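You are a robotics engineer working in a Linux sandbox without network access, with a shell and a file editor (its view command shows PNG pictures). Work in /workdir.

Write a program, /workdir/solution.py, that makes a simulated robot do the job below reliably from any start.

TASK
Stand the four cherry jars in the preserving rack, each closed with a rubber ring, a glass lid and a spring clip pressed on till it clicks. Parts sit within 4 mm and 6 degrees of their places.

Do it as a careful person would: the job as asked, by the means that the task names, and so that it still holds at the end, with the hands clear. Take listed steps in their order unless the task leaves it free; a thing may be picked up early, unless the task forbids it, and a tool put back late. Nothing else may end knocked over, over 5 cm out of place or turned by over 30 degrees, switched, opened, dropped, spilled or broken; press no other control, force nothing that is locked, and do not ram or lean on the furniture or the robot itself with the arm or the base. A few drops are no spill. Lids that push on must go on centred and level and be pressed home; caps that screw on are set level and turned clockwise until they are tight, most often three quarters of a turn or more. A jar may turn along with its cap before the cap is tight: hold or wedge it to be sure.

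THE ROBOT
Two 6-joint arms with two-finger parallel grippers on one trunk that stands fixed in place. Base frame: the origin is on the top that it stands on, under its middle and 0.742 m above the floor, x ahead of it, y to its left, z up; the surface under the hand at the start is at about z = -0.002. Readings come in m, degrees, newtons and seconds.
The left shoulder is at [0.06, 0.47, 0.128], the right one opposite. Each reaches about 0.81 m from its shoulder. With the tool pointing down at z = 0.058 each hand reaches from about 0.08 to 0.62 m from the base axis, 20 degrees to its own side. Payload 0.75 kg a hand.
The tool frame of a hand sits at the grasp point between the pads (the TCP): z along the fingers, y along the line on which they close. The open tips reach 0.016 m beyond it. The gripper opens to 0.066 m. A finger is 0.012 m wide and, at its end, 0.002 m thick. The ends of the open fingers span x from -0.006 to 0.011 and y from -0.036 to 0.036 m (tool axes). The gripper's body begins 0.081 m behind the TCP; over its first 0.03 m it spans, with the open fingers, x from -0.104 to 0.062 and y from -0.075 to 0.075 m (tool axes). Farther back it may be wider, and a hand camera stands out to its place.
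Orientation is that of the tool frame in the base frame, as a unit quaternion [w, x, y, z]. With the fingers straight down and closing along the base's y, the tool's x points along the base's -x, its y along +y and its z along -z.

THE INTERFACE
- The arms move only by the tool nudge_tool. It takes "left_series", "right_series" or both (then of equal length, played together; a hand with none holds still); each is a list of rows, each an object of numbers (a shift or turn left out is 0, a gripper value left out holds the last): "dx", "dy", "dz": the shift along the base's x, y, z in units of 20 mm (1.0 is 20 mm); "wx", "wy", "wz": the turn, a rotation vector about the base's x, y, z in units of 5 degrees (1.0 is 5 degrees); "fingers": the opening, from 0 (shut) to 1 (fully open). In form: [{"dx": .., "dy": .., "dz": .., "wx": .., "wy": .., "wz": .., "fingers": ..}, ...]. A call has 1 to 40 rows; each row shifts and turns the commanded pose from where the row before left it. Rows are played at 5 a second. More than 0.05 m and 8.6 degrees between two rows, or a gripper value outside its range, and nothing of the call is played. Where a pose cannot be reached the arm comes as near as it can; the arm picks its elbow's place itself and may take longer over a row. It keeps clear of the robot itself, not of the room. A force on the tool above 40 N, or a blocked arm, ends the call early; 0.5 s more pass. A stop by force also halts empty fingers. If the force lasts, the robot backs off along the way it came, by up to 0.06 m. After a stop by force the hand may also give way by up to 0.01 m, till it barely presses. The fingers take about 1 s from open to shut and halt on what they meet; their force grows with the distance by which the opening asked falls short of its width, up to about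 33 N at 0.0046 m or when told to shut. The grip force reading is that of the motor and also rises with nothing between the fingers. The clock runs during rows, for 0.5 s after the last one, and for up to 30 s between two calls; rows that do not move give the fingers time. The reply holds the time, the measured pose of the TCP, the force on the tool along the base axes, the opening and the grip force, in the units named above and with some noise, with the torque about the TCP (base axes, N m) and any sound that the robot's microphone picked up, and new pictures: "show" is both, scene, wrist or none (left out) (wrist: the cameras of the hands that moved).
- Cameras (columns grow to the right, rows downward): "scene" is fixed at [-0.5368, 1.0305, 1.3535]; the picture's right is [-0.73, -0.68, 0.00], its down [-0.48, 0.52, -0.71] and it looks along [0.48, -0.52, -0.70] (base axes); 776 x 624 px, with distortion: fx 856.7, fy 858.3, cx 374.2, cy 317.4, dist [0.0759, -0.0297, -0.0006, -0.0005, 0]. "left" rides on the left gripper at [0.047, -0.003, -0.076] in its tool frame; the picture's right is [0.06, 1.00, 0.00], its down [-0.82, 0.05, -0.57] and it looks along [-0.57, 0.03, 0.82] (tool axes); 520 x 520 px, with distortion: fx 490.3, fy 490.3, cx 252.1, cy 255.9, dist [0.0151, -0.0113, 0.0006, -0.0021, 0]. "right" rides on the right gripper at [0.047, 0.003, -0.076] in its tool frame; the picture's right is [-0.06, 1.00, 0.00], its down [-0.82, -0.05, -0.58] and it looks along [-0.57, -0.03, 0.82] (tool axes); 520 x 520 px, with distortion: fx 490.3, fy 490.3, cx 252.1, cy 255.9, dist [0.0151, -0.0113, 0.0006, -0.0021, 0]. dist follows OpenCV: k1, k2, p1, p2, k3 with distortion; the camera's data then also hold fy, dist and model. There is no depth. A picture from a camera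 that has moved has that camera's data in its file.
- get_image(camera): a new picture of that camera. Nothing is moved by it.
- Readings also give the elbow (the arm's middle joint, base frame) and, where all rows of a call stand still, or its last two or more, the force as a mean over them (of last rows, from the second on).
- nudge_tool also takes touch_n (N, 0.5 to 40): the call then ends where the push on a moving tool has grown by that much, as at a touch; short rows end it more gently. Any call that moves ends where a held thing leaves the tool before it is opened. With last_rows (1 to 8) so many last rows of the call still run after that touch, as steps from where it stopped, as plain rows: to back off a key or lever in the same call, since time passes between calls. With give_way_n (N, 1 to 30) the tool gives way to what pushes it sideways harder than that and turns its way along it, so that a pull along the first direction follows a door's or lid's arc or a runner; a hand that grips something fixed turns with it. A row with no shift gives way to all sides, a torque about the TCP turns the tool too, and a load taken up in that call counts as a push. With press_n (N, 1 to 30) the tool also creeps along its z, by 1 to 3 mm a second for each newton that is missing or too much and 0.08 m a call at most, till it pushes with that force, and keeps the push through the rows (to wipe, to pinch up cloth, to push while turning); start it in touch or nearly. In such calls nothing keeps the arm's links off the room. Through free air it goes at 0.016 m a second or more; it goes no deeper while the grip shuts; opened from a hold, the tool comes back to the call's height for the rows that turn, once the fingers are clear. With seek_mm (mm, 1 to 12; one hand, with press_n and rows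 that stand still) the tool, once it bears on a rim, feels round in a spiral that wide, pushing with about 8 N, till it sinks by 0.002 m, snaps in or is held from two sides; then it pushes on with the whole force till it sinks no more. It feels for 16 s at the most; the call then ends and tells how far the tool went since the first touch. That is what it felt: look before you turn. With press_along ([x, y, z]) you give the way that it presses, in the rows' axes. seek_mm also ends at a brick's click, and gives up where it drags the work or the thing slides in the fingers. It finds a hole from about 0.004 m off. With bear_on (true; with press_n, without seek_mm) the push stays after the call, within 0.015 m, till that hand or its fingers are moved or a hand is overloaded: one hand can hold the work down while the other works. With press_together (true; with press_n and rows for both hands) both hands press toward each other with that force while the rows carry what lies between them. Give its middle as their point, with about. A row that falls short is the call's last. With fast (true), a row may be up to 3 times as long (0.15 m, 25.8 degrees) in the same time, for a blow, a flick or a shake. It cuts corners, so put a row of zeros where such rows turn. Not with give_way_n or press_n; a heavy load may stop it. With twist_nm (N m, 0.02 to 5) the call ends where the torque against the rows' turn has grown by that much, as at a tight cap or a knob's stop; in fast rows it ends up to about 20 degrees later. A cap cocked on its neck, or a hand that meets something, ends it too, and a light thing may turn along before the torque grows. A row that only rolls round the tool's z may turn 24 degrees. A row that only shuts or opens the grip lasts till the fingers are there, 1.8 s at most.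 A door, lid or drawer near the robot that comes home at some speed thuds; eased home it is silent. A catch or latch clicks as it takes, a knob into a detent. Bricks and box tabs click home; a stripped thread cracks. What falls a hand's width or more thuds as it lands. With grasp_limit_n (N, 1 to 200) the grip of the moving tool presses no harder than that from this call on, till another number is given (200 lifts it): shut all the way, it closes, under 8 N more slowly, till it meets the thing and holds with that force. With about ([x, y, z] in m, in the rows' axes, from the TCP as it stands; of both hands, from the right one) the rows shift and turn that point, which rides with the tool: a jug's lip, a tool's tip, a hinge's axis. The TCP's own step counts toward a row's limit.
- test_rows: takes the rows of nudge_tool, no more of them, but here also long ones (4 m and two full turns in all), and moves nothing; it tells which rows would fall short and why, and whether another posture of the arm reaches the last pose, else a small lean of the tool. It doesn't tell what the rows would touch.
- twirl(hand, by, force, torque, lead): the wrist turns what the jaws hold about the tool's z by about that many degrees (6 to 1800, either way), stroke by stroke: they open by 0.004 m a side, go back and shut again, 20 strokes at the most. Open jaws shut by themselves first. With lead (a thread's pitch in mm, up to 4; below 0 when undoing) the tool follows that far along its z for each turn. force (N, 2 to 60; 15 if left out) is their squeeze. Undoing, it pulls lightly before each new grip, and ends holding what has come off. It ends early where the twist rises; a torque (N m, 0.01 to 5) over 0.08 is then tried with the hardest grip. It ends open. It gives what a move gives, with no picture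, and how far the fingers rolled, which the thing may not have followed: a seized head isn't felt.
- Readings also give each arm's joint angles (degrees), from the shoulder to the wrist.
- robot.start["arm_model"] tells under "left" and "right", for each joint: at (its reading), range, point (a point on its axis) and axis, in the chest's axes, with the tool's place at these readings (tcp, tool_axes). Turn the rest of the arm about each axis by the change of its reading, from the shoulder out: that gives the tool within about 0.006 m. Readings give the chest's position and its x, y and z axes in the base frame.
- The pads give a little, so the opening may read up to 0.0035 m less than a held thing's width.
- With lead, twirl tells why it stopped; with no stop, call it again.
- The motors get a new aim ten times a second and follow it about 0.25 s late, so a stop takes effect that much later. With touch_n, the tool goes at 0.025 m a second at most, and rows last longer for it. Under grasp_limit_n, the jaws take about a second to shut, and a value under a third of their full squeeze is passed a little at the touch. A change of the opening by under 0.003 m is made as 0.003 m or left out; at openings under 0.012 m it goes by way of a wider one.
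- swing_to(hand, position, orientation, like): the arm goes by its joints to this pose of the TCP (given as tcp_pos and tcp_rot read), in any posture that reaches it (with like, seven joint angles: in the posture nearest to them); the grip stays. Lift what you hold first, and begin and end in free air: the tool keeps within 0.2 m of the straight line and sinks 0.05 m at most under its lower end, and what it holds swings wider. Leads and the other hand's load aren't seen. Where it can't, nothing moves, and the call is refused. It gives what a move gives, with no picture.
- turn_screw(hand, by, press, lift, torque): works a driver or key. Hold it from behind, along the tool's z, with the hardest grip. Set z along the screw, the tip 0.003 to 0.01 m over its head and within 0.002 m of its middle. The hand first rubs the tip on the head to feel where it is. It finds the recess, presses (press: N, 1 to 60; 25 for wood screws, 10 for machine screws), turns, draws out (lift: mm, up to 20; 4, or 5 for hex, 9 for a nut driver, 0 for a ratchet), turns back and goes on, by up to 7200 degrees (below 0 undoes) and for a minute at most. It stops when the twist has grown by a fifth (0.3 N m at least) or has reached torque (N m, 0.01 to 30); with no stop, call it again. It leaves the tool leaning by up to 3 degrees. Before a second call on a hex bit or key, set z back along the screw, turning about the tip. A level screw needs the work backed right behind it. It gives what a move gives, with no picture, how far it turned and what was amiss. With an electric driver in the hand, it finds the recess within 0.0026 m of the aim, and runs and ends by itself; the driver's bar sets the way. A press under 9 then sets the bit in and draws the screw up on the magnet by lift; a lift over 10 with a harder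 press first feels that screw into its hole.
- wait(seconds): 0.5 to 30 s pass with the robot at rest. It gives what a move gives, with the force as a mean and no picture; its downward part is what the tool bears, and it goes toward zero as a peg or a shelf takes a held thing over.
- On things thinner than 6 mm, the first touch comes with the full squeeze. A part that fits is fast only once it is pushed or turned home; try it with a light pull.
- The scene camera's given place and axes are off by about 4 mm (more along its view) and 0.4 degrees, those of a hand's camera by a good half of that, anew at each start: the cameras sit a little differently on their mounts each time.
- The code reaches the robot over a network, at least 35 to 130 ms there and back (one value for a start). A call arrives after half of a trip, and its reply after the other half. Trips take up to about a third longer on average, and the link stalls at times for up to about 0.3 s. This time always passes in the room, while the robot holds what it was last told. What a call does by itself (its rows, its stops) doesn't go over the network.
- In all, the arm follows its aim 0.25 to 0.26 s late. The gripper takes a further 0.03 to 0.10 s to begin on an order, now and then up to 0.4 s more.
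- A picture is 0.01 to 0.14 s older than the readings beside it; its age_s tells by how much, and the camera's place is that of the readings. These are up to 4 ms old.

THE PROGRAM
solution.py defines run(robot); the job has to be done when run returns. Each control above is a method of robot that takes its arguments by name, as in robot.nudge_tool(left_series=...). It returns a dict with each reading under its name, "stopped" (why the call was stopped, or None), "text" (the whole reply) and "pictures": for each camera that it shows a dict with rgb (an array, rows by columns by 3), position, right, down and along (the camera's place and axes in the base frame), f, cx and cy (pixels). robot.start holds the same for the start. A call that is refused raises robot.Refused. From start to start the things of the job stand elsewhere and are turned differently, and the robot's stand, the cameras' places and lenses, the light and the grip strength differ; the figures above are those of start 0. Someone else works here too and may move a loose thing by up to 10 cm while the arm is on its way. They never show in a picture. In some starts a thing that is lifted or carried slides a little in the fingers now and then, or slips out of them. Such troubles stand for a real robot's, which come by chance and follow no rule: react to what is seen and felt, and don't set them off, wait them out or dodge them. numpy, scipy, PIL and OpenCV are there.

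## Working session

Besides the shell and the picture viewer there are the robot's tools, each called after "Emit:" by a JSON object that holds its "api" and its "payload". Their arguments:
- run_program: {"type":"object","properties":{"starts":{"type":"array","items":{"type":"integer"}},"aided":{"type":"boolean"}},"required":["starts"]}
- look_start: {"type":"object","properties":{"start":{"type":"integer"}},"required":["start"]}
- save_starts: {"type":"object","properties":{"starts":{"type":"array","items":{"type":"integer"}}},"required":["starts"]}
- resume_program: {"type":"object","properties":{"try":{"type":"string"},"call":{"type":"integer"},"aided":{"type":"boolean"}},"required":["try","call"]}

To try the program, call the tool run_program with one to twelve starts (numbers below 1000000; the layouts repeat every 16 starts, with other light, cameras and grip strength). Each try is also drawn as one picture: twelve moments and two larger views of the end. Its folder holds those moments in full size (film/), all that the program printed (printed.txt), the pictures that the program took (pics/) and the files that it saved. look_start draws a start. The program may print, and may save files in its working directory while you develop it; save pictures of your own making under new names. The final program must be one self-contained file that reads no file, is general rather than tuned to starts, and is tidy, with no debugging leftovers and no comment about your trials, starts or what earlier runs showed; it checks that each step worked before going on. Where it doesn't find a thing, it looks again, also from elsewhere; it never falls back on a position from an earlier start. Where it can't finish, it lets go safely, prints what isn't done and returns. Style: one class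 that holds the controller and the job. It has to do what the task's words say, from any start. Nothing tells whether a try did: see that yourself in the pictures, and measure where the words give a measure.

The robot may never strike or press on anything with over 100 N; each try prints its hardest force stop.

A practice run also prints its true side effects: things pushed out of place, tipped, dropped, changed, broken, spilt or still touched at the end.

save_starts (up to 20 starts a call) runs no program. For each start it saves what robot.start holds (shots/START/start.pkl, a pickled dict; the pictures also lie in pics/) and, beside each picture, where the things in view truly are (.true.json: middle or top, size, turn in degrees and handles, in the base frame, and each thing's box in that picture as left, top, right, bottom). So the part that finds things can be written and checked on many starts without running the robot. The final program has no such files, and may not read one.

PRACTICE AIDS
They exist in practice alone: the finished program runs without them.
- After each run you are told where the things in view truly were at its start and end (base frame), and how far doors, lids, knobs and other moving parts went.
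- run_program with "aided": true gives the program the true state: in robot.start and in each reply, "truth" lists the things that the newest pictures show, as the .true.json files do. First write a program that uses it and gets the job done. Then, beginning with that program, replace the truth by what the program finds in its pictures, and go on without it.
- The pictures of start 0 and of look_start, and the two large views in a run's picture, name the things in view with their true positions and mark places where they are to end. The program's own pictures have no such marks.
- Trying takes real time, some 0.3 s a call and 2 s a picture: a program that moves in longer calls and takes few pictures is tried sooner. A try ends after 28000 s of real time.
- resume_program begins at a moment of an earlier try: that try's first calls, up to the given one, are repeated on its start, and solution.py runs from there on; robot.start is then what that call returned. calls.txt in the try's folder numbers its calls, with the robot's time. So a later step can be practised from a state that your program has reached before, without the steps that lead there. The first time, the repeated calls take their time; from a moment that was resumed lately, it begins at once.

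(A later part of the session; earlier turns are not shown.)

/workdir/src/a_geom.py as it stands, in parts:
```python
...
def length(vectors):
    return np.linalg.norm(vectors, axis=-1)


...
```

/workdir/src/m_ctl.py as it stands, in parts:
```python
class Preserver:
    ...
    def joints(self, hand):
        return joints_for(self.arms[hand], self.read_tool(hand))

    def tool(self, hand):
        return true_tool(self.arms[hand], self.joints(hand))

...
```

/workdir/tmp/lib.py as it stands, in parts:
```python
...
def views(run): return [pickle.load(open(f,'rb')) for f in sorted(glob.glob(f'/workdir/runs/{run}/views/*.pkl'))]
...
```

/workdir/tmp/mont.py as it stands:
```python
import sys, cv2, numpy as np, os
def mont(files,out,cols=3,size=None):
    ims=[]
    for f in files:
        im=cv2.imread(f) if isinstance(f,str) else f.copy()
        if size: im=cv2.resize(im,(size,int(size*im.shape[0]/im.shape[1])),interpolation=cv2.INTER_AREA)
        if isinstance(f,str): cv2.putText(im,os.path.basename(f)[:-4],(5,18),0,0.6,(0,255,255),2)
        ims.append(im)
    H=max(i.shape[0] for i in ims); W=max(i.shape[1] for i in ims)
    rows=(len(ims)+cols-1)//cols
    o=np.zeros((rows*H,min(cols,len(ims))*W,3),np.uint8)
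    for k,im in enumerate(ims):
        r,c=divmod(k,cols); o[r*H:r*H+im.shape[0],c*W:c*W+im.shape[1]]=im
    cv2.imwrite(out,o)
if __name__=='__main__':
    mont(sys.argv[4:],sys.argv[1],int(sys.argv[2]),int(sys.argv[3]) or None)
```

```bash
cd /workdir && cat src/a_geom.py src/c_fit.py
```

```text
"""Stands four cherry jars in the preserving rack and closes each with ring, lid and clip."""

from itertools import product
from operator import itemgetter
from types import SimpleNamespace as Record

import cv2
import numpy as np
from scipy import ndimage
from scipy.spatial import cKDTree
from scipy.spatial.transform import Rotation

HANDS = ("left", "right")
OTHER = {"left": "right", "right": "left"}
SIDE = {"left": 1, "right": -1}
UP = np.array([0.0, 0.0, 1.0])
CHANCE = np.random.default_rng(0)


# ---------------------------------------------------------------- poses (4 x 4, m and degrees)

def pose(position=(0, 0, 0), turn=(0, 0, 0)):
    """A pose from a position and a rotation vector or matrix."""
    turn = np.asarray(turn, float)
    result = np.eye(4)
    result[:3, :3] = turn if turn.ndim == 2 else cv2.Rodrigues(np.radians(turn))[0]
    result[:3, 3] = position
    return result


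def turned(x=0.0, y=0.0, z=0.0):
    return pose(turn=(x, y, z))


def inverse(frame):
    return pose(-frame[:3, 3] @ frame[:3, :3], frame[:3, :3].T)


def apply(frame, points):
    return np.asarray(points) @ frame[:3, :3].T + frame[:3, 3]


def turn_between(start, end):
    """The rotation vector, in the outer axes, that takes one orientation to another."""
    return Rotation.from_matrix(end[:3, :3] @ start[:3, :3].T).as_rotvec(degrees=True)


def moved(frame, step):
    """A pose shifted along (mm) and turned about (degrees) the outer axes."""
    return pose(frame[:3, 3] + step[:3] / 1000, (pose(turn=step[3:]) @ frame)[:3, :3])


def difference(start, end):
    """The step that `moved` needs to get from one pose to another."""
    return np.r_[(end - start)[:3, 3] * 1000, turn_between(start, end)]


def blend(start, end, share):
    return moved(start, share * difference(start, end))


def length(vectors):
    return np.linalg.norm(vectors, axis=-1)


def unit(vectors):
    return np.asarray(vectors) / np.maximum(length(vectors), 1e-12)[..., None]


def apart(first, second):
    """The level distance between two poses."""
    return length((first - second)[:2, 3])


def angle(first, second):
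    return np.degrees(np.arccos(np.clip(unit(first) @ unit(second), -1, 1)))


def descend(misfit, values, rounds, outlier=3.0, trusted=0):
    """Gauss-Newton; misfits past the first `trusted` count less once they exceed `outlier`."""
    for _ in range(rounds):
        misses = misfit(values)
        slopes = np.column_stack([misfit(values + nudge) - misses
                                  for nudge in np.eye(len(values)) * 1e-3]) * 1e3
        weights = 1 / (1 + (misses / outlier) ** 2)
        weights[:trusted] = 1
        normal = slopes.T * weights
        values = values - np.linalg.solve(normal @ slopes + 1e-6 * np.eye(len(values)), normal @ misses)
    return values


def box_points(*spans, step=20):
    """Points that fill a box whose spans are given in mm."""
    return np.array(list(product(*(np.linspace(low, high, int(np.ceil((high - low) / step)) + 1)
                                   for low, high in spans)))) / 1000


def downward(position, yaw=0.0, lean=0.0):
    """A tool pointing down whose camera faces `yaw`; `lean` swings the tips that way."""
    return pose(position, (0, 0, yaw)) @ turned(y=180 - lean)


# ---------------------------------------------------------------- arm model

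def make_arm(model, chest):
    """Link lengths and joint ranges from the robot's own description; no errors known yet."""
    points = np.array(model["point"]) + chest
    upper = points[3] - points[1]
    return Record(
        shoulder=points[1],
        links=(length(upper), length(points[5] - points[3]), length(model["tcp"] + chest - points[5])),
        crank=90 - angle(upper, np.cross(model["axis"][1], UP)) - model["at"][1],
        limits=np.delete(model["range"], 2, axis=0),
        errors=np.zeros(len(ERROR_SPREAD)))


SOFTNESS = np.array([0.0, 0.203, 0.117, 0.8, 0.5, 0.0])
PLAY = np.array([0.15, 0.70, 0.22, 0.12, 0.19, 0.16])
PLAY_PER_NM = 0.06
# Joint offsets, base shift (mm) and tilt, camera shift (mm) and turn.
ERROR_SPREAD = np.array([1.5] * 6 + [2.5] * 3 + [0.4] * 2 + [2.0] * 3 + [0.3] * 3)


def link_frames(arm, joints):
    """Poses of the upper arm, forearm, wrist and tool."""
    waist, shoulder, elbow, roll, pitch, twist = joints
    upper = pose(arm.shoulder, (0, 0, waist)) @ turned(y=shoulder + arm.crank)
    fore = upper @ pose((0, 0, arm.links[0]), (0, elbow - arm.crank, 0))
    wrist = fore @ pose((0, 0, arm.links[1]), (0, 0, roll)) @ turned(y=pitch)
    return upper, fore, wrist, wrist @ pose((0, 0, arm.links[2]), (0, 0, twist))


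def tool_pose(arm, joints):
    return link_frames(arm, joints)[3]


def joints_for(arm, tool):
    """Elbow-up joint angles for a tool pose; the elbow comes out straight if it is too far."""
    upper, fore, hand = arm.links
    wrist = tool[:3, 3] - hand * tool[:3, 2] - arm.shoulder
    span = np.clip(length(wrist), 0.02, upper + fore - 1e-9)
    waist = np.degrees(np.arctan2(wrist[1], wrist[0]))
    slope = angle(wrist, UP)
    first = slope - np.degrees(np.arccos((upper ** 2 + span ** 2 - fore ** 2) / (2 * upper * span)))
    second = slope + np.degrees(np.arccos((fore ** 2 + span ** 2 - upper ** 2) / (2 * fore * span)))
    rest = turned(y=-second) @ turned(z=-waist) @ tool
    last = np.degrees([np.arctan2(rest[1, 2], rest[0, 2]), np.arccos(np.clip(rest[2, 2], -1, 1)),
                       np.arctan2(rest[2, 1], -rest[2, 0])])
    return np.array([waist, first - arm.crank, second - first + arm.crank, *last])


def joint_torques(arm, joints, loads):
    """Joint torques from loads, each (link, point on the link, force in the base axes)."""
    frames = link_frames(arm, joints)
    upper, fore, wrist, tool = frames
    axes = np.array([UP, upper[:3, 1], fore[:3, 1], fore[:3, 2], wrist[:3, 1], tool[:3, 2]])
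    pivots = np.array([frame[:3, 3] for frame in (upper, upper, fore, wrist, wrist, wrist)])
    torques = np.zeros(6)
    for link, point, force in loads:
        moments = np.cross(apply(frames[link], point) - pivots, force)
        count = (2, 4, 5, 6)[link]
        torques[:count] += (axes * moments).sum(1)[:count]
    return torques


def weight_torques(arm, joints, load=0.0):
    return joint_torques(arm, joints, [
        (0, (0, 0, 0.2), -7.8 * UP), (1, (0, 0, 0.15), -7.4 * UP),
        (3, (-0.012, 0, -0.11), -7.4 * UP), (3, (0, 0, 0), -load * UP)])


def base_error(arm):
    return pose(arm.shoulder + arm.errors[6:9] / 1000, (*arm.errors[9:11], 0)) @ pose(-arm.shoulder)


def true_tool(arm, joints):
    """Where the tool really is at these joint readings."""
    return base_error(arm) @ tool_pose(arm, joints + arm.errors[:6])


def readings_for(arm, tool):
    """The joint readings at which the tool really has this pose."""
    return joints_for(arm, inverse(base_error(arm)) @ tool) - arm.errors[:6]


def joint_room(arm, tool):
    """Degrees to the nearest joint end, straight elbow or straight wrist."""
    joints = readings_for(arm, tool)
    bend = joints[2] + min(arm.errors[2], 0) - arm.crank
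    return min(*(joints - arm.limits[:, 0]), *(arm.limits[:, 1] - joints), (bend - 10) / 2, joints[4] - 12)


def lead_pose(arm, joints, sense, load=0.0):
    """The command at which soft joints with friction, moving in `sense`, get to `joints`."""
    torques = weight_torques(arm, joints, load)
    return tool_pose(arm, joints - SOFTNESS * torques + sense * (PLAY + PLAY_PER_NM * abs(torques)))


# ---------------------------------------------------------------- outlines fitted to pictures

FINGER = np.array([(-1, 0, 16), (9, 0, 16), (-1, 3, 16), (9, 3, 16), (-22, 0, -50), (23, 0, -50),
                   (23, 32, -50), (-30, 0, -80), (20, 0, -70), (20, 80, -60), (-40, 80, -80)]) / 1000


def edge_keys(pixels, normals):
    """Places and directions of edges as points whose distance counts both."""
    x, y = normals.T
    return np.column_stack([pixels, 5 * (x * x - y * y), 10 * x * y])


def find_edges(view):
    """Adds the picture's sharp edges, and where it is not hidden by the fingers."""
    free = np.zeros(view.rgb.shape[:2], np.uint8)
    free[1:-1, 1:-1] = 1
    for side in (1, -1):
        corners = project(view, apply(view.tool, (FINGER + (0, view.gap / 2, 0)) * (1, side, 1)))
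        cv2.fillConvexPoly(free, cv2.convexHull(corners.astype(np.int32)), 0)
    view.free = cv2.erode(free, np.ones((9, 9), np.uint8))
    channels = np.sqrt(view.rgb + np.float32(10)) @ np.float32([[1, 1.5, 0.8], [1, -1.5, 0.8], [1, 0, -1.6]])
    smooth = cv2.GaussianBlur(channels, (0, 0), 1.0)
    dx, dy = cv2.Scharr(smooth, -1, 1, 0), cv2.Scharr(smooth, -1, 0, 1)
    doubled = np.dstack([(dx * dx - dy * dy).sum(2), 2 * (dx * dy).sum(2)])
    strength = np.sqrt(length(doubled))
    doubled = cv2.GaussianBlur(doubled, (0, 0), 1.2)
    turn = np.arctan2(doubled[..., 1], doubled[..., 0]) / 2
    normals = np.dstack([np.cos(turn), np.sin(turn)])
    pixels = np.indices(turn.shape)[::-1].transpose(1, 2, 0)
    after, before, beyond, short = (sample(strength, pixels + k * normals) for k in (1, -1, 3.5, -3.5))
    sharp = strength - 1.3 * np.minimum(beyond, short) > 1.5 * np.percentile(strength, 35)
    keep = (strength > after) & (strength >= before) & sharp & (view.free > 0)
    _, labels, stats, _ = cv2.connectedComponentsWithStats(keep.astype(np.uint8))
    keep &= stats[labels, cv2.CC_STAT_AREA] >= 7
    shift = (after - before) / (2 * np.maximum(2 * strength - after - before, 1e-6))
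    view.edges, view.normals = (pixels + normals * shift[..., None])[keep], normals[keep]
    view.tree, view.maps = cKDTree(edge_keys(view.edges, view.normals)), {}


def round_shape(middle, rims, walls=()):
    """The outline of a round part as a function of the eye's place, from measures in mm.

    A rim is (radius, height, side, face): it shows where the wall on that side of it, or the
    face that looks that way, is turned to the eye. A wall is (radius, height) of both its ends.
    The part's origin lies at the height `middle`.
    """
    turns = np.linspace(0, 2 * np.pi, 48, endpoint=False)
    out = np.tile(np.column_stack([np.cos(turns), np.sin(turns), 0 * turns]), (len(rims), 1))
    radius, height, side, face = np.repeat(rims, len(turns), axis=0).T
    points, tangents = (radius[:, None] * out + (height[:, None] - middle) * UP) / 1000, np.cross(UP, out)
    levels = [np.linspace(wall[:2], wall[2:], int((wall[3] - wall[1]) / 3) + 1) for wall in walls]
    radii, heights = (np.vstack(levels + [np.zeros((0, 2))]) - (0, middle)).T / 1000

    def outline(eye):
        shows = (side * ((eye - points) * out).sum(1) > 0) | (face * (eye[2] - points[:, 2]) >= 0)
        aside = np.arccos(np.minimum(radii / (length(eye[:2]) + 1e-9), 1))
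        spots = np.r_[radii * np.exp(1j * aside), radii * np.exp(-1j * aside)] * np.exp(
            1j * np.arctan2(eye[1], eye[0]))
        flanks = np.column_stack([spots.real, spots.imag, np.tile(heights, 2)])[np.tile(aside, 2) > 0.9]
        return np.vstack([points[shows], flanks]), np.vstack([tangents[shows], 0 * flanks + UP])

    return outline


def strip_shape(half_profile, width, thickness):
    """The outline of a bent strip; its middle line lies in x and z, mirrored about x = 0 (mm)."""
    line = np.vstack([np.array(half_profile)[::-1] * (-1, 1), half_profile]) / 1000
    line = np.insert(line, 1, 0, axis=1)
    runs, across = np.diff(line, axis=0), np.array([0, width / 2000, 0])
    faces = unit(np.cross(runs, across))
    points, tangents, skins, rims = [], [], [], []
    for start, run, face in zip(line, runs, faces):
        count = int(round(length(run) / 0.003))
        for step, side, skin in product(range(count), (1, -1), (1, -1)):
            points.append(start + run * (step + 0.5) / count + side * across + skin * face * thickness / 2000)
            tangents.append(unit(run))
            skins.append(skin * face)
            rims.append(side * across)
    for corner, share in product((0, 1, 2, 3, -4, -3, -2, -1), np.linspace(-0.7, 0.7, 4)):
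        face = faces[corner] * np.sign(faces[corner] @ line[corner])
        points.append(line[corner] + share * across + face * thickness / 2000)
        tangents.append(unit(across))
        skins.append(face)
        rims.append(-face if corner in (0, -1) else UP)
    points, tangents, skins, rims = map(np.array, (points, tangents, skins, rims))

    def outline(eye):
        sight = eye - points
        share = ((line[:-1] * faces).sum(1) - points @ faces.T) / (sight @ faces.T + 1e-12)
        hits = points[:, None] + share[..., None] * sight[:, None] - line[:-1]
        along = (hits * runs).sum(2) / (runs ** 2).sum(1)
        hidden = ((share > 0) & (abs(along - 0.5) < 0.5) & (abs(hits[..., 1]) < across[1])).any(1)
        shows = ~hidden & (((sight * skins).sum(1) > 0) | ((sight * rims).sum(1) > 0))
        return points[shows], tangents[shows]

    return outline


def match_outline(outline, view, frame):
    """For the outline's points in view: pixels off the nearest edge, across it and in all, and
    how the first changes as the part shifts (per mm) and turns (per degree) in the base axes."""
    points, tangents = outline(apply(inverse(frame), view.pose[:3, 3]))
    points, tangents = apply(frame, points), tangents @ frame[:3, :3].T
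    pixels = project(view, points)
    shows = sample(view.free, pixels) > 0
    points, tangents, pixels = points[shows], tangents[shows], pixels[shows]
    sight = points - view.pose[:3, 3]
    planes = np.cross(sight, tangents)
    normals = planes @ view.pose[:3, :2]
    slopes = planes * (view.lens[0, 0] / (length(normals) * (sight @ view.pose[:3, 2]) + 1e-12))[:, None]
    normals = unit(normals)
    distances, nearest = view.tree.query(edge_keys(pixels, normals), distance_upper_bound=30)
    offsets = ((np.vstack([view.edges, (0, 0)])[nearest] - pixels) * normals).sum(1)
    return offsets, distances, np.hstack([slopes / 1000, np.radians(np.cross(points - frame[:3, 3], slopes))])


def fit_outline(outline, views, frame, spread, start=None, reaches=(8, 6, 4, 3, 2, 2, 1.5, 1.5, 1, 1)):
    """The pose near `frame` at which the outline lies on edges, and the share of it that does.

    `spread` tells how far it may be from `frame`, in mm along and degrees about the base axes.
    The share is low where the edges met all run one way.
    """
    found, stiffness = frame if start is None else start, 10 / np.square(spread)
    for reach in reaches:
        offsets, distances, slopes = map(np.concatenate, zip(*(match_outline(outline, view, found)
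                                                               for view in views)))
        pull = slopes.T / (1 + (distances / reach) ** 2) ** 2
        astray = difference(frame, found)
        step = np.linalg.solve(pull @ slopes + np.diag(stiffness * reach), pull @ offsets - stiffness * reach * astray)
        found = moved(found, step)
    facing = unit(slopes[:, :2])
    met, whole = (np.linalg.det(facing.T * weights @ facing) for weights in (np.exp(-(distances / 1.6) ** 2), 1))
    return found, np.sqrt(abs(met) / max(whole, (15 * len(views)) ** 2))


def refine(outline, views, frame, spread, tries=24):
    """Like fit_outline, but the best of many fits from jolted poses."""
    best = fit_outline(outline, views, frame, spread)
    for jolt in CHANCE.normal(0, 0.5, (tries, 6)) * spread:
        start = moved(best[0], jolt)
        best = max(best, fit_outline(outline, views, frame, spread, start), key=itemgetter(1))
    return best


def joined_shape(pieces):
    """The outline of several shapes, each given with its pose in the whole."""
    def outline(eye):
        found = [(frame, *shape(apply(inverse(frame), eye))) for shape, frame in pieces]
        return (np.vstack([apply(frame, points) for frame, points, _ in found]),
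                np.vstack([tangents @ frame[:3, :3].T for frame, _, tangents in found]))

    return outline


def card_outline(eye):
    """The foot and the sides of the leaning instruction card."""
    across, slope, share = np.array([0, 1, 0]), np.array([0.5, 0, 0.866]), np.linspace(0, 1, 30)[:, None]
    points = [(share - 0.5) * 0.42 * across] + [share * 0.16 * slope + side * across for side in (0.21, -0.21)]
    return np.vstack(points), np.repeat([across, slope, slope], len(share), axis=0)


DIRECTIONS = 12
RED, ORANGE, GREEN, FREE = range(DIRECTIONS, DIRECTIONS + 4)


def direction(normals):
    return np.arctan2(normals[:, 1], normals[:, 0]) / np.pi * DIRECTIONS


def evidence(view, longest):
    """Half-size maps of how near an edge of each direction lies, of the tints and of the free part.

    Straight edges that would be over `longest` metres long on the table are left out.
    """
    if longest not in view.maps:
        free = view.free[::2, ::2]
        blank = np.ones((DIRECTIONS, *free.shape), np.uint8)
        column, row = (view.edges.T / 2 + 0.5).astype(int)
        for rounding in (np.floor, np.ceil):
            blank[rounding(direction(view.normals)).astype(int) % DIRECTIONS, row, column] = 0
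        lines = cv2.HoughLinesP(1 - blank.min(0), 1, np.pi / 360, 30, maxLineGap=2,
                                minLineLength=longest * view.lens[0, 0] / view.pose[2, 3] / 2)
        for x0, y0, x1, y1 in [] if lines is None else lines[:, 0].tolist():
            for plane in direction(np.array([[y1 - y0, x0 - x1]])).round().astype(int) + (-1, 0, 1):
                cv2.line(blank[plane % DIRECTIONS], (x0, y0), (x1, y1), 1, 2)
        slack = np.clip(0.8 / view.pose[2, 3], 2.2, 5)
        near = np.exp(-(np.array([cv2.distanceTransform(plane, cv2.DIST_L2, 3) for plane in blank]) / slack) ** 2)
        near -= 0.8 * cv2.blur(near.mean(0), (7, 7))
        red, green, blue = np.log(cv2.blur(view.rgb, (3, 3))[::2, ::2] + 6.0).transpose(2, 0, 1)
        tints = [(red - green > 0.6) & (green - blue < 0.3 * (red - green)),
                 (red - green > 0.38) & (green - blue > 0.15) & (red > 4.5),
                 (2 * green - red - blue > 0.1) & (red - blue < 0.32)]
        view.maps[longest] = np.float32([*near, *tints, free]) * free
    return view.maps[longest]


def tally(kind, view, frame, shifts):
    """For each shift of a pose: edge evidence, outline points in view, tinted points, those in view."""
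    maps = evidence(view, kind.longest)
    points, tangents = kind.outline(apply(inverse(frame), view.pose[:3, 3]))
    points = apply(frame, np.vstack([points, kind.tinted])) - view.pose[:3, 3]
    count = len(tangents)
    normals = np.cross(points[:count], tangents @ frame[:3, :3].T) @ view.pose[:3, :2]
    planes = np.r_[direction(normals).round() % DIRECTIONS, [kind.tint] * len(kind.tinted)].astype(int)
    lens = view.lens @ view.pose[:3, :3].T
    seen = np.float32(lens @ points.T)[:, :, None] + np.float32(lens @ shifts.T)[:, None]
    column, row = (seen[:2] / np.maximum(2 * seen[2], 1e-3) + 0.5).astype(np.int32)
    cells = row.clip(0, maps.shape[1] - 1) * maps.shape[2] + column.clip(0, maps.shape[2] - 1)
    found, free = maps.take(cells + planes[:, None] * maps[0].size), maps[FREE].take(cells)
    return np.array([found[:count].sum(0), free[:count].sum(0), found[count:].sum(0), free[count:].sum(0)])


def in_sight(views, frame, radius=0.02):
    """The views that show most of a place from near enough."""
    points = frame[:3, 3] + radius * np.vstack([np.eye(3), -np.eye(3)])
    return [view for view in views if length((view.pose - frame)[:3, 3]) < 0.56
            and sample(view.free, project(view, points)).sum() >= 4]


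def likeness(kind, views, frame, shifts=np.zeros((1, 3))):
    """How well edges and tint suit a part at each shift of a pose."""
    edges, count, tinted, patches = sum(tally(kind, view, frame, shifts) for view in views)
    return edges / (count + 25) * np.minimum(0.15 + 1.7 * (tinted + 0.01) / (patches + 0.01), 1)


def candidates(kind, views, places):
    """Rough poses of a kind of part within 4 cm of places on the table, likeliest first."""
    shifts, found = level_grid((0, 0, 0), 0.04, 0.004).reshape(-1, 3) + (0.002, 0.002, 0), []
    for place in places:
        seeing = in_sight(views, pose(place + 0.015 * UP))
        for stance in stances(kind.rests, kind.step) if seeing else ():
            scores = likeness(kind, seeing, pose(place) @ stance, shifts)
            for _ in range(2):
                best = scores.argmax()
                found.append((scores[best], pose(place + shifts[best]) @ stance))
                scores[length(shifts - shifts[best]) < 0.03] = 0
    return sorted(found, key=itemgetter(0), reverse=True)
```

```bash
cd /workdir && cat src/b_view.py tmp/lib.py tmp/sub.py; ls runs | tail -20
```

```text
# ---------------------------------------------------------------- pictures

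def make_view(picture):
    """An undistorted picture with its lens and the camera pose that the robot reports."""
    lens = np.array([[picture["f"], 0, picture["cx"]],
                     [0, picture.get("fy", picture["f"]), picture["cy"]], [0, 0, 1]])
    axes = np.column_stack([picture["right"], picture["down"], picture["along"]])
    rgb = cv2.undistort(np.ascontiguousarray(picture["rgb"], np.uint8), lens,
                        np.array(picture.get("dist", np.zeros(5)), float))
    return Record(rgb=rgb, lens=lens,
                  pose=pose(picture["position"], Rotation.from_matrix(axes).as_matrix()))


def true_camera(arm, joints, camera):
    """Where a hand camera that is reported at `camera` really is."""
    mount = inverse(tool_pose(arm, joints)) @ camera
    return true_tool(arm, joints) @ mount @ pose(arm.errors[11:14] / 1000, arm.errors[14:])


def project(view, points):
    seen = apply(inverse(view.pose), points) @ view.lens.T
    return seen[..., :2] / np.maximum(seen[..., 2:], 1e-3)


def rays(view, pixels):
    flat = (np.asarray(pixels, float) - view.lens[:2, 2]) / view.lens[[0, 1], [0, 1]]
    return unit(flat @ view.pose[:3, :2].T + view.pose[:3, 2])


def on_level(view, pixels, height):
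    """The points at a given height that lie behind these pixels."""
    along = rays(view, pixels)
    return view.pose[:3, 3] + along * (height - view.pose[2, 3]) / np.minimum(along[..., 2:], -0.05)


def sample(image, pixels, outside=0):
    pixels = np.asarray(pixels, np.float32)
    grid = pixels if pixels.ndim == 3 else pixels[None]
    values = cv2.remap(image, grid, None, cv2.INTER_LINEAR, borderValue=(outside,) * 3)
    return values if pixels.ndim == 3 else values[0]


def level_grid(middle, half, step):
    """A square of points on a level plane; columns run along x and rows along y."""
    ticks = np.arange(-half, half, step)
    return np.stack([*np.meshgrid(ticks, ticks), np.zeros((len(ticks),) * 2)], -1) + middle


def wood_votes(view, grid):
    """For a grid of points: 1 where the colour of the boards shows, -1 where another does, else 0."""
    pixels = project(view, grid)
    red, green, blue = np.log(sample(cv2.blur(view.rgb, (5, 5)), pixels) + 6.0).transpose(2, 0, 1)
    seen = sample(view.free, pixels) * (length(grid - view.pose[:3, 3]) < 0.5)
    return seen * np.where((green - blue > 0.28) & (abs(red - green - 0.28) < 0.28), 1, -1)


# ---------------------------------------------------------------- the rack and its holes

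HOLE_PITCH = 0.076 / 6
COLLAR_OFFSET = 0.043


def dark_dots(view, middle, half=0.15, step=0.0005):
    """Places of hole-sized dark dots on the level plane round `middle`."""
    grid = level_grid(middle, half, step)
    grey = np.log(sample(view.rgb.astype(np.float32).mean(2), project(view, grid)) + 8)
    size = 2.6
    smooth = cv2.GaussianBlur(grey, (0, 0), size)
    xx, yy, xy = (cv2.Sobel(smooth, -1, *order) * size ** 2 / 4 for order in ((2, 0), (0, 2), (1, 1)))
    both = xx + yy
    weaker = both / 2 - np.hypot((xx - yy) / 2, xy)
    peaks = (weaker == ndimage.maximum_filter(weaker, 9)) & (weaker > 0.05) & (weaker > 0.383 * both)
    row, column = np.array(np.nonzero(peaks[1:-1, 1:-1])) + 1
    dots = grid[row, column]
    for axis, (down, right) in enumerate(((0, 1), (1, 0))):
        after, before = both[row + down, column + right], both[row - down, column - right]
        bend = np.maximum(2 * both[row, column] - after - before, 1e-6)
        dots[:, axis] += step * np.clip((after - before) / (2 * bend), -1, 1)
    return dots


def is_hole(cells):
    from_collar = length(np.abs(cells) * HOLE_PITCH - COLLAR_OFFSET)
    ring = (cells ** 2).sum(-1)
    return (ring > 0) & (ring <= 45) & ((from_collar < 0.025) | (from_collar > 0.031))


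def grow_lattice(dots):
    """Which of the dots lie on one square lattice, and their cells on it."""
    pairs = cKDTree(dots).query_pairs(1.2 * HOLE_PITCH, output_type="ndarray")
    steps = dots[pairs[:, 0]] - dots[pairs[:, 1]]
    full = length(steps) > 0.82 * HOLE_PITCH
    best = np.zeros(len(dots), bool), dots
    if full.sum() < 8:
        return best
    turn = np.angle(np.exp(4j * np.arctan2(steps[full, 1], steps[full, 0])).sum(), deg=True) / 4
    axes = turned(z=turn)[:2, :2] / np.median(length(steps[full]))
    flat = np.column_stack([dots, np.ones(len(dots))])
    for seed in np.argsort(-np.bincount(pairs[full].ravel()))[:8]:
        cells = (dots - dots[seed]) @ axes
        for radius in (2.3, 3.5, 5, 8, 14, 14):
            on = (length(cells - cells.round()) < (0.22 if radius < 10 else 0.1)) & (length(cells) < radius)
            if on.sum() < 5:
                break
            warp = cv2.findHomography(dots[on], cells[on].round())[0] if radius > 4 and on.sum() > 15 else None
            if warp is None:
                cells = flat @ np.linalg.lstsq(flat[on], cells[on].round(), rcond=None)[0]
            else:
                cells = cv2.perspectiveTransform(dots[None], warp)[0]
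        if on.sum() == len(np.unique(cells[on].round(), axis=0)) > best[0].sum():
            best = on, cells.round()
    return best


def plate_pose(view, cells, pixels, guess):
    """The rack's pose from matched holes, and how many of them agree with it."""
    points = np.column_stack([cells * HOLE_PITCH, np.zeros(len(cells))])
    start = inverse(view.pose) @ guess
    turn, shift = cv2.Rodrigues(start[:3, :3])[0], start[:3, 3:].copy()
    for _ in range(3):
        if len(points) < 6:
            return guess, 0
        _, turn, shift = cv2.solvePnP(points, pixels, view.lens, None, turn, shift, True)
        misses = length(cv2.projectPoints(points, turn, shift, view.lens, None)[0][:, 0] - pixels)
        keep = misses < max(2.5 * np.median(misses), 0.2)
        points, pixels = points[keep], pixels[keep]
    return view.pose @ pose(shift.ravel(), np.degrees(turn.ravel())), int((misses < 0.6).sum())


def find_rack(view, middle):
    """The pose of the rack's plate, with x most nearly ahead, if its holes show near `middle`."""
    dots = dark_dots(view, middle)
    if len(dots) < 20:
        return None
    on, cells = grow_lattice(dots[:, :2])
    if on.sum() < 20:
        return None
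    dots, cells = dots[on], cells[on]
    second, first = sorted((is_hole(cells + shift).sum(), shift)
                           for shift in product(range(-7, 8), repeat=2))[-2:]
    cells = cells + first[1]
    flat = np.column_stack([cells, np.ones(len(cells))])
    ahead, _, centre = np.linalg.lstsq(flat, dots, rcond=None)[0]
    guess = pose(centre, (0, 0, np.degrees(np.arctan2(ahead[1], ahead[0]))))
    real = is_hole(cells)
    found, count = plate_pose(view, cells[real], project(view, dots[real]), guess)
    if count < 18 or angle(found[:3, 2], UP) > 12:
        return None
    return Record(pose=found, sure=count >= 35 and first[0] - second[0] >= 4)


import glob,pickle,sys,os,json,time
exec(''.join(open(f).read() for f in sorted(glob.glob('/workdir/src/[a-y]_*.py'))))
sys.path.insert(0,'/workdir/tmp')
from mont import mont
np.set_printoptions(precision=4, suppress=True, linewidth=170)
def views(run): return [pickle.load(open(f,'rb')) for f in sorted(glob.glob(f'/workdir/runs/{run}/views/*.pkl'))]
def view(run,n): return pickle.load(open(f'/workdir/runs/{run}/views/{n:03d}.pkl','rb'))
def start(s): return pickle.load(open(f'/workdir/shots/{s}/start.pkl','rb'))
def bgr(v): return np.ascontiguousarray(v.rgb[:,:,::-1])
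def prep(v):
    if not hasattr(v,'tree'): find_edges(v)
    return v
def draw(v,outline,T,im=None,col=(0,255,255),k=1):
    im=bgr(v) if im is None else im
    p,_=outline(apply(inverse(T),v.pose[:3,3]))
    for q in project(v,apply(T,p)):
        if abs(q).max()<3000: cv2.circle(im,tuple(int(a) for a in ((q+0.5)*k-0.5)*16),16,col,-1,cv2.LINE_AA,4)
    return im
def ps(T): return ' '.join('%6.1f'%a for a in np.r_[T[:3,3]*1000,np.degrees(T[:2,2])])+' yaw %.1f'%np.degrees(np.arctan2(T[1,0],T[0,0]))
def V(run,idx=None):
    d=f'/workdir/runs/{run}'; P=[f for f in glob.glob(d+'/pics/*.png') if 'scene' not in f and int(os.path.basename(f).split('_')[0])>0]
    P.sort(key=lambda f:int(os.path.basename(f).split('_')[0])); M=sorted(glob.glob(d+'/views/*.pkl')); out=[]
    M=[pickle.load(open(m,'rb')) for m in M] if M else pickle.load(open(d+'/views.pkl','rb'))
    if len(P)==len(M)+1: P=P[1:]
    if len(P)!=len(M): print('count mismatch',len(P),len(M))
    arms,rack=pickle.load(open(d+'/cal.pkl','rb')) if os.path.exists(d+'/cal.pkl') else (None,None)
    for i in (range(len(M)) if idx is None else idx):
        v=M[i]; j=json.load(open(P[i][:-3]+'json')); j['rgb']=cv2.imread(P[i])[:,:,::-1]; v.rgb=make_view(j).rgb; v.n=i
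        if arms: v.pose=true_camera(arms[v.hand],v.joints,v.reported); v.tool=true_tool(arms[v.hand],v.joints); v.rack0=rack
        find_edges(v); out.append(v)
    return out
def truths(s):
    T={}
    for f in glob.glob(f'/workdir/shots/{s%16}/pics/*.true.json'):
        for t in json.load(open(f))['things']: T[(t['name'],tuple(t['centre']))]=t
    return list(T.values())
KN={k.name:k for k in KINDS}
def show(items,cols=4,size=450,overlay=True,out='m.png'):
    ims=[]
    for run,idx in items:
        for x in V(run,idx):
            im=np.uint8(255*(bgr(x)/255.)**0.8)
            if overlay and x.held: draw(x,KN[x.held[0]].outline,x.tool@x.held[1],im)
            cv2.putText(im,'%s v%d %s'%(run[4:],x.n,x.tag),(5,510),0,0.6,(0,255,0),2); ims.append(im)
    mont(ims,out,cols,size)
class F:
    def __init__(s,f): s.f='/workdir/src/'+f; s.s=open(s.f).read()
    def __enter__(s): return s
    def __exit__(s,e,*a):
        if e is None: open(s.f,'w').write(s.s)
    def sub(s,a,b):
        assert s.s.count(a)==1,(s.s.count(a),a); s.s=s.s.replace(a,b)
    def all(s,a,b):
        assert a in s.s,a; s.s=s.s.replace(a,b)
    def cut(s,a,b,new):
        i=s.s.index(a); j=s.s.index(b,i+1) if b else len(s.s); s.s=s.s[:i]+new+s.s[j:]
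005_start7
006_start3
006_start7
007_start7
008_start7
009_start7
010_start0
010_start10
010_start12
010_start14
010_start3
010_start4
010_start5
010_start6
011_start1
011_start7
011_start9
012_start1
013_start1
014_start1
```

```bash
cd /workdir && for s in 7 9; do echo == $s; head -42 runs/011_start$s/log.txt | cut -c1-170; done; echo; head -30 runs/011_start1/log.txt | cut -c1-170; head -c 1500 runs/011_start7/calls.txt; ls runs/011_start7
```

```text
== 7
 107 c47 v21 cal 21 [0.6 0.4 0.3 13.2 1.7 0.7] 62.04 (355.4 -6.0 7.3 t0.0 y7)
 192 c90 v42 cal 21 [0.5 0.7 0.3 0.7 0.8 0.5] 1.92 (355.3 -5.8 7.0 t0.0 y7)
 266 c130 v62 rack share=0.37 step=[0.3 0.3 0 0 0 0] 
 266 c130 v62 survey jar 0.30@312,194/1 0.23@425,196/1 0.21@348,417/1 0.20@441,404/2 
 266 c130 v62 survey ring 0.61@248,-380/2 0.59@251,-282/3 0.56@253,-185/2 0.51@348,-187/1 
 266 c130 v62 survey lid 0.51@298,-324/1 0.44@356,-422/0 0.42@464,-364/0 0.31@454,-167/0 
 266 c130 v62 survey clip 0.39@240,169/2 0.31@115,314/87 0.27@332,317/89 0.21@95,190/91 0.13@205,615/93 0.12@152,393/87 
 295 c134 v64 rack share=0.34 step=[-0.3 0 0 0 0 0] 
 304 c138 v66 locate jar score=0.15 frame=(311.8 194.1 43.3 t0.3 y-0) TRUE d[-3.2 1.1 0.3] t0 y93
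 304 c138 v66 plan jar left 4 cost=[0.3 0.3 0] goals=1 frame=(403.5 -42.6 43.5 t0.0 y97) 
 310 c140 v67 pre share=0.72 step=[-0.1 0.2 0 0 0 0] 
 311 c141 v67   creep take 1 [0.5 0.9 -0.7] F [0.2 0.6 1.5]
 315 c144 v67   creep take 3 [-0.3 -0.7 0.7] F [2.6 -1.4 -1.0]
 317 c145 v67   fingers take 56.2 31.8 [0.2 0.4 0.3]
 340 c150 v68 held share=0.34 step=[-1.5 0.3 4.7 0.6 -0.8 0.2] before=0.26 step0=[-0.7 0.1 0 0 0 0] 
 340 c151 v69 rack share=0.36 step=[0.4 -0.2 0 0 0 0.4] 
 342 c153 v69   creep put_on 2 [0.2 0.4 -1.8] F [-0.4 -0.8 -2.7]
 347 c158 v69   creep put_on 5 [1.7 -1.4 5.9] F [6.0 -10.3 13.8]
 355 c161 v70 held share=0.27 step=[-3.8 0.1 1.6 0.2 -4.0 0.1] before=0.18 step0=[-0.4 -0.1 -0.1 0 0 0] 
 355 c162 v71 rack share=0.36 step=[-15.5 13.2 0 0 0 0.4] 
 359 c164 v72 held share=0.28 step=[-0.9 0 -0.4 0.1 -0.7 0.1] before=0.25 step0=[-0.6 0.1 -0.1 0 0 0] 
 359 c165 v73 rack share=0.35 step=[0 0 0 0 0 0] 
 360 c166 v73   creep put_on 1 [0.1 0.3 -0.7] F [0.6 -0.5 0]
 362 c167 v73   creep put_on 1 [0.4 0 -0.1] F [0.1 -0.9 0.6]
 363 c168 v73   fingers let_go 65.7 0.1 [-0.4 1.5 -1.8]
 379 c174 v75 rack share=0.25 step=[-0.7 0.2 0 0 0 -0.5] 
 379 c174 v75 sits jar share=0.05 score=0.00 off=[3.4 1.4 0.5] frame=(389.2 -32.1 44.8 t0.5 y97) TRUE d[-95.8 99.9 14.8] t96 y33
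 385 c178 v77 rack share=0.25 step=[0.2 -0.1 0 0 0 0.2] 
 385 c178 v77 sits jar share=0.05 score=0.00 off=[3.2 2.0 0.7] frame=(389.7 -31.7 45.5 t0.7 y97) TRUE d[-95.3 100.3 15.5] t96 y33
 385 c178 v77 TROUBLE a part does not sit in its place 
 401 c185 v79 rack share=0.38 step=[0.3 0.1 0 0 0 0.1] 
 408 c189 v81 locate jar score=0.01 frame=(399.4 -24.6 28.6 t75.1 y-70) TRUE d[-85.6 107.4 -1.4] t96 y33
 408 c189 v81 TROUBLE a jar is not where it was seen 
 483 c231 v101 rack share=0.36 step=[-0.1 0.1 0 0 0 -0.1] 
 483 c231 v101 survey jar 0.16@439,404/2 0.14@426,196/1 0.13@349,417/3 0.08@486,-129/90 0.06@390,409/84 
 483 c231 v101 survey ring 0.62@248,-380/2 0.50@348,-187/2 0.50@253,-185/2 0.50@251,-282/1 
 483 c231 v101 survey lid 0.49@357,-422/1 0.47@299,-323/1 0.44@463,-364/0 0.27@451,-169/0 
 483 c231 v101 survey clip 0.34@115,315/90 0.33@240,169/2 0.29@333,317/89 0.25@95,192/92 0.08@433,-427/2 
 511 c235 v103 locate jar score=0.11 frame=(484.1 -128.3 30.2 t95.1 y-145) TRUE d[-0.9 3.7 0.2] t96 y33
 511 c235 v103 plan jar right 1 cost=[7.7 2.0 0] goals=1 frame=(387.7 -29.0 43.5 t0.0 y98) 
 521 c238 v104 pre share=0.43 step=[-0.2 -0.1 0 -0.1 0 0.3] 
 524 c239 v104   creep take 1 [1.3 -0.1 -0.6] F [4.0 6.6 -0.9]
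== 9
 102 c47 v21 cal 21 [0.3 0.5 0.3 0.5 0.6 1.3] 5.26 (335.7 31.8 6.3 t0.0 y-1)
 176 c87 v41 rack share=0.37 step=[-0.2 0.4 0 0 0 -0.1] 
 176 c87 v41 survey jar 0.29@421,314/0 0.26@330,211/0 0.26@446,180/1 0.12@407,516/86 
 176 c87 v41 survey ring 0.63@246,-345/2 0.59@248,-247/3 0.56@249,-149/2 0.49@343,-151/2 
 176 c87 v41 survey lid 0.45@355,-259/1 0.38@405,-157/1 0.36@442,-424/3 0.33@331,-410/5 
 176 c87 v41 survey clip 0.34@235,300/84 0.32@233,419/88 0.26@318,330/87 0.17@147,196/95 0.12@214,-594/179 0.10@159,-392/90 
 204 c91 v43 rack share=0.42 step=[0.2 -0.4 0 0 0 0.1] 
 211 c95 v45 locate jar score=0.17 frame=(330.0 210.7 42.1 t0.3 y-0) TRUE d[2.0 0.7 -0.9] t0 y-97
 211 c95 v45 plan jar left 7 cost=[0.1 0.1 0] goals=1 frame=(378.2 -11.7 42.8 t0.0 y89) 
 219 c97 v46 pre share=0.57 step=[-0.3 0.1 0 0 0 0] 
 222 c99 v46   creep take 2 [0.1 -1.2 -0.5] F [2.7 -2.2 0]
 225 c102 v46   creep take 3 [-0.1 -0.8 0.8] F [3.3 -2.7 -1.7]
 227 c103 v46   fingers take 56.6 31.9 [-0.3 0.4 -0.1]
 237 c106 v47 held share=0.06 step=[5.1 0 2.8 0 -13.1 0] before=0.02 step0=[0 0 0 0 0 0] 
 237 c107 v48 rack share=0.30 step=[-4.9 7.0 0 0 0 0.8] 
 240 c109 v49 held share=0.10 step=[1.4 0 0.9 -0.1 17.6 0] before=0.01 step0=[0.1 0 0 0 0 0] 
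 240 c110 v50 rack share=0.29 step=[0.2 -0.1 0 0 0 -0.2] 
 245 c114 v50   creep put_on 4 [0.1 -0.3 -1.8] F [3.8 -5.4 -0.9]
 250 c119 v50   creep put_on 5 [-0.8 1.3 4.2] F [0.9 -1.2 9.9]
 258 c122 v51 held share=0.06 step=[1.2 0 1.9 0 3.1 0] before=0.03 step0=[-0.1 0.1 0 0 0 0] 
 258 c123 v52 rack share=0.30 step=[-8.6 15.2 0 0 0 0.7] 
 261 c125 v53 held share=0.05 step=[4.5 0.1 1.8 0.1 -6.4 0] before=0.02 step0=[0.2 0 0 0 0 0] 
 261 c126 v54 rack share=0.31 step=[0.1 -0.1 0 0 0 -0.4] 
 265 c130 v54   creep put_on 4 [0.1 -0.1 -0.2] F [3.8 -4.0 -1.1]
 270 c135 v54   creep put_on 5 [-0.1 0.2 -0.2] F [-3.8 3.4 -0.4]
 272 c136 v54   fingers let_go 65.9 0.0 [-0.1 0.4 -0.1]
 281 c141 v56 rack share=0.29 step=[-3.1 8.6 0 0 0 0.2] 
 281 c141 v56 sits jar share=0.08 score=0.01 off=[3.5 0.8 2.3] frame=(362.8 16.9 43.6 t2.3 y91) TRUE d[-6.2 6.9 0.6] t65 y27
 288 c145 v58 rack share=0.30 step=[-0.2 0 0 0 0 0.1] 
 288 c145 v58 sits jar share=0.09 score=0.01 off=[3.7 1.6 0.8] frame=(364.7 17.4 44.4 t0.8 y91) TRUE d[-4.3 7.4 1.4] t65 y27
 288 c145 v58 TROUBLE a part does not sit in its place 
 298 c151 v60 locate jar score=0.03 frame=(378.3 20.4 31.1 t76.3 y137) TRUE d[9.3 10.4 -11.9] t65 y27
 298 c151 v60 TROUBLE a jar is not where it was seen 
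 372 c193 v80 rack share=0.33 step=[-0.2 0.6 0 0 0 -0.2] 
 372 c193 v80 survey jar 0.26@421,313/0 0.16@446,181/1 0.09@402,493/86 
 372 c193 v80 survey ring 0.62@246,-346/1 0.55@249,-149/2 0.47@344,-150/2 0.45@247,-247/1 
 372 c193 v80 survey lid 0.40@357,-258/2 0.37@442,-424/2 0.35@405,-157/0 0.31@331,-410/7 
 372 c193 v80 survey clip 0.38@233,419/89 0.31@233,300/84 0.27@318,330/88 0.18@148,196/97 0.13@202,-601/177 0.09@422,509/89 
 400 c197 v82 locate jar score=0.16 frame=(445.8 180.3 42.6 t0.4 y-0) TRUE d[1.8 1.3 -0.4] t0 y9
 400 c197 v82 plan jar left 7 cost=[0.4 0.2 0] goals=1 frame=(362.4 20.9 42.8 t0.0 y91) 
 409 c199 v83 pre share=0.53 step=[0 0.3 0 0 0 0] 
 413 c202 v83   creep take 3 [-0.2 0.2 -1.5] F [4.4 -3.5 0.2]

 101 c47 v21 cal 21 [0.4 0.4 0.5 0.5 0.6 0.6] 3.53 (336.0 42.1 1.8 t0.0 y-3)
 172 c87 v41 rack share=0.37 step=[-0.1 0.5 0 0 0 0] 
 172 c87 v41 survey jar 0.35@298,437/0 0.28@336,202/0 0.24@299,305/1 0.19@420,200/0 0.03@458,177/85 
 172 c87 v41 survey ring 0.62@172,-339/2 0.58@172,-143/1 0.54@267,-143/2 0.51@172,-242/1 
 172 c87 v41 survey lid 0.46@340,-363/0 0.42@362,-143/0 0.38@280,-205/0 0.30@408,-249/0 
 172 c87 v41 survey clip 0.31@205,402/94 0.27@278,510/90 0.24@214,270/93 0.20@33,279/92 0.17@154,-545/2 0.09@142,564/89 
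 200 c91 v43 rack share=0.38 step=[0.2 -0.2 0 0 0 -0.1] 
 208 c95 v45 locate jar score=0.17 frame=(336.5 202.2 37.6 t0.5 y-0) TRUE d[1.5 -4.8 -0.4] t0 y86
 208 c95 v45 plan jar left 7 cost=[0.1 0.1 0] goals=1 frame=(376.6 -2.9 38.3 t0.0 y87) 
 216 c97 v46 pre share=0.51 step=[0 0.1 0 0 0 0] 
 218 c98 v46   creep take 1 [0.1 0.1 1.0] F [0.3 0 1.9]
 219 c99 v46   creep take 1 [-0.7 0.4 0.5] F [-0.6 -0.2 1.0]
 221 c100 v46   fingers take 56.3 33.3 [0 -0.2 -0.3]
 229 c103 v47 held share=0.50 step=[-0.5 0.1 -0.4 -0.1 -0.3 0] before=0.48 step0=[-0.4 0.1 -0.3 0 -0.1 0] 
 229 c104 v48 rack share=0.29 step=[-0.1 -1.1 0 0 0 0.1] 
 231 c105 v48   creep put_on 1 [0 0.7 0.8] F [1.0 -1.6 -0.1]
 233 c106 v48   creep put_on 1 [-0.2 0.6 0.6] F [0.4 -0.2 -0.7]
 234 c107 v48   fingers let_go 66.0 0.1 [0.1 -0.4 -1.1]
 242 c112 v50 rack share=0.39 step=[-0.3 0 0 0 0 -0.1] 
 242 c112 v50 sits jar share=0.34 score=0.10 off=[0.5 -0.2 0] frame=(376.2 -2.4 38.2 t0.0 y87) TRUE d[-0.8 -5.4 0.2] t0 y173
 250 c116 v52 locate jar score=0.11 frame=(420.4 199.6 38.0 t0.4 y-0) TRUE d[1.4 -5.4 0] t0 y54
 250 c116 v52 plan jar left 6 cost=[0 0 0] goals=1 frame=(290.4 2.1 38.3 t0.0 y87) 
 258 c118 v53 pre share=0.55 step=[-0.1 0 0 0 0 0] 
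 259 c119 v53   creep take 1 [0.3 0.1 1.8] F [-0.6 0.1 2.2]
 261 c120 v53   creep take 1 [-0.1 0 1.7] F [1.3 -0.4 1.9]
 262 c121 v53   fingers take 57.0 33.1 [-0.1 -0.2 -1.1]
 269 c124 v54 held share=0.58 step=[-0.2 -0.2 0 -0.2 -0.2 0] before=0.57 step0=[-0.1 -0.2 0 -0.1 -0.1 0] 
 269 c125 v55 rack share=0.22 step=[-0.2 -0.1 0 0 0 0.9] 
 271 c126 v55   creep put_on 1 [0.7 0 1.1] F [-0.5 -0.7 -0.3]
 273 c127 v55   creep put_on 1 [-0.1 0.5 0.7] F [-0.1 -0.5 -0.4]
1 0.8 s swing_to
2 4.6 s nudge_tool
3 5.5 s swing_to
4 10.3 s nudge_tool
5 13.9 s nudge_tool
6 14.1 s get_image
7 17.2 s nudge_tool
8 17.3 s get_image
9 20.5 s nudge_tool
10 20.6 s get_image
11 23.9 s nudge_tool
12 24.1 s get_image
13 27.6 s nudge_tool
14 27.7 s get_image
15 32.5 s nudge_tool
16 32.6 s get_image
17 39.7 s nudge_tool
18 39.8 s get_image
19 45.4 s nudge_tool
20 45.6 s get_image
21 48.7 s nudge_tool
22 48.8 s get_image
23 53.1 s nudge_tool
24 53.3 s get_image
25 58.0 s nudge_tool
26 61.6 s nudge_tool
27 61.8 s get_image
28 64.9 s nudge_tool
29 65.0 s get_image
30 68.2 s nudge_tool
31 68.3 s get_image
32 71.8 s nudge_tool
33 71.9 s get_image
34 75.9 s nudge_tool
35 76.0 s get_image
36 80.5 s nudge_tool
37 80.6 s get_image
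38 88.3 s nudge_tool
39 88.5 s get_image
40 94.6 s nudge_tool
41 94.8 s get_image
42 97.9 s nudge_tool
43 98.0 s get_image
44 102.3 s nudge_tool
45 102.5 s get_image
46 107.0 s nudge_tool
47 107.1 s get_image
48 111.4 s nudge_tool
49 111.5 s get_image
50 114.7 s nudge_tool
51 114.8 s get_image
52 118.0 s nudge_tool
53 118.1 s get_image
54 121.6 s nudge_tool
55 121.7 s get_image
56 125.3 s nudge_tool
57 125.4 s get_image
58 129.9 s nudge_tool
59 130.0 s get_image
60 134.8 s nudge_tool
61 134.9 s get_image
62 138.2 s nudge_tool
63 138.4 s get_image
64 141.5 s nudge_tool
65 141.6 s get_image
66 145.9 s nudge_tool
67 146.1 s get_image
68 150.0 s nudge_tool
69 153.8 s nudge_tool
70 153.9 s get_image
71 157.0 s nudge_tool
72 157.2 s get_image
73 160.3cal.pkl
calls.txt
film
film.png
log.txt
pics
printed.txt
solution.py
views.pkl
```

```bash
cd /workdir/tmp && cat > q1.py <<'E'
from lib import *
for run,idx in (('011_start7',(66,67,68,69,71)),('011_start9',(45,46,47,48,50,82,83,84)),('011_start1',(45,46,47))):
    M=pickle.load(open(f'../runs/{run}/views.pkl','rb'))
    for i in idx:
        m=M[i]; J=[t for t in m.truth if t['name'].endswith('jar')]
        L=[x for x in M[:i+1] if x.hand=='left'][-1]
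        t=min(J,key=lambda t:length(L.tool[:3,3]-t['centre'])) if J else None
        print(run,i,m.tag,m.hand,(m.tool[:3,3]*1000).round(1),m.tool[:3,2].round(2),m.tool[:3,1].round(2),m.joints.round(0),t and (t['centre'],t['tilt']))
E
python3 q1.py; sed -n 144,152p ../runs/011_start7/calls.txt;  sed -n 102,108p ../runs/011_start9/calls.txt
```

```text
011_start7 66 take/advance left [320.2 211.2 108.1] [-0.17 -0.29 -0.94] [-0.86  0.51  0.  ] [-35.   5. 111. -21.  63. -83.] ([0.315, 0.193, 0.043], 0)
011_start7 67 check_hold/bring left [400.7 -37.1  98.8] [ 0.27 -0.21 -0.94] [-0.61 -0.79 -0.  ] [-59.  43.  51.   9.  65. 159.] ([0.402, -0.039, 0.07], 15)
011_start7 68 watch_rack/put_on right [ 195.4 -256.6  284.2] [ 0. -0. -1.] [-0.84  0.54 -0.  ] [ 57. -19.  99.  -0. 101.   2.] ([0.402, -0.039, 0.07], 15)
011_start7 69 check_hold/bring left [399.4 -37.5 101.5] [ 0.27 -0.22 -0.94] [-0.61 -0.79  0.01] [-59.  42.  53.   9.  64. 158.] ([0.397, -0.04, 0.079], 28)
011_start7 71 check_hold/bring left [383.9 -23.7 110.9] [ 0.33 -0.27 -0.91] [-0.61 -0.79  0.01] [-60.  33.  67.  12.  54. 155.] ([0.383, -0.028, 0.088], 23)
011_start9 45 take/advance left [333.2 211.3 112.5] [-0.15 -0.09 -0.99] [ 0.5  -0.87  0.  ] [-38.   9. 101. -11.  74. 114.] ([0.328, 0.21, 0.043], 0)
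011_start9 46 check_hold/bring left [382.  -15.8 102.5] [ 0.09 -0.15 -0.99] [0.87 0.49 0.  ] [-56.  43.  48.  -2.  80.   4.] ([0.371, -0.004, 0.079], 36)
011_start9 47 watch_rack/put_on right [ 192.3 -230.   284.9] [ 0. -0. -1.] [-0.88  0.48 -0.  ] [ 61. -15.  95.  -1. 101.  -2.] ([0.371, -0.004, 0.079], 36)
011_start9 48 check_hold/bring left [376.8  -9.1 106.2] [ 0.09 -0.15 -0.98] [ 0.87  0.5  -0.  ] [-56.  40.  52.  -2.  78.   3.] ([0.366, 0.003, 0.082], 36)
011_start9 50 check_hold/bring left [374.9  -8.1 102.3] [ 0.08 -0.15 -0.99] [ 0.86  0.5  -0.  ] [-56.  40.  53.  -2.  77.   3.] ([0.362, 0.007, 0.084], 49)
011_start9 82 take/advance left [450.4 179.9 116.2] [-0.16 -0.04 -0.99] [ 0.26 -0.97 -0.  ] [-33.  32.  65.  -8.  90. 131.] ([0.444, 0.179, 0.043], 0)
011_start9 83 check_hold/bring left [371.9  21.1 108.8] [ 0.1  -0.15 -0.98] [0.86 0.51 0.01] [-55.  33.  65.  -1.  72.   4.] ([0.364, 0.034, 0.083], 34)
011_start9 84 watch_rack/put_on right [ 189.6 -206.1  285.3] [-0.  0. -1.] [-0.9   0.44  0.  ] [ 64. -12.  91.  -1. 101.  -2.] ([0.364, 0.034, 0.083], 34)
011_start1 45 take/advance left [339.3 204.4 109.4] [-0.14 -0.08 -0.99] [ 0.5  -0.87 -0.  ] [-40.  11.  99.  -4.  75. 116.] ([0.335, 0.207, 0.038], 0)
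011_start1 46 check_hold/bring left [378.3  -5.5 101. ] [ 0.08 -0.16 -0.98] [ 0.89  0.45 -0.  ] [-57.  41.  53.   4.  78.   9.] ([0.378, 0.002, 0.07], 0)
011_start1 47 watch_rack/put_on right [ 194.8 -220.6  279.5] [-0.  0. -1.] [-0.88  0.48  0.  ] [ 62. -13.  94.   1.  98.  -2.] ([0.378, 0.002, 0.07], 0)
144 314.9 s nudge_tool
145 316.8 s nudge_tool
146 318.8 s nudge_tool
147 328.1 s nudge_tool
148 336.7 s nudge_tool
149 339.5 s nudge_tool
150 339.6 s get_image
151 339.9 s get_image
152 341.2 s nudge_tool
102 225.3 s nudge_tool
103 227.1 s nudge_tool
104 229.1 s nudge_tool
105 237.4 s nudge_tool
106 237.5 s get_image
107 237.7 s get_image
108 240.4 s nudge_tool
```

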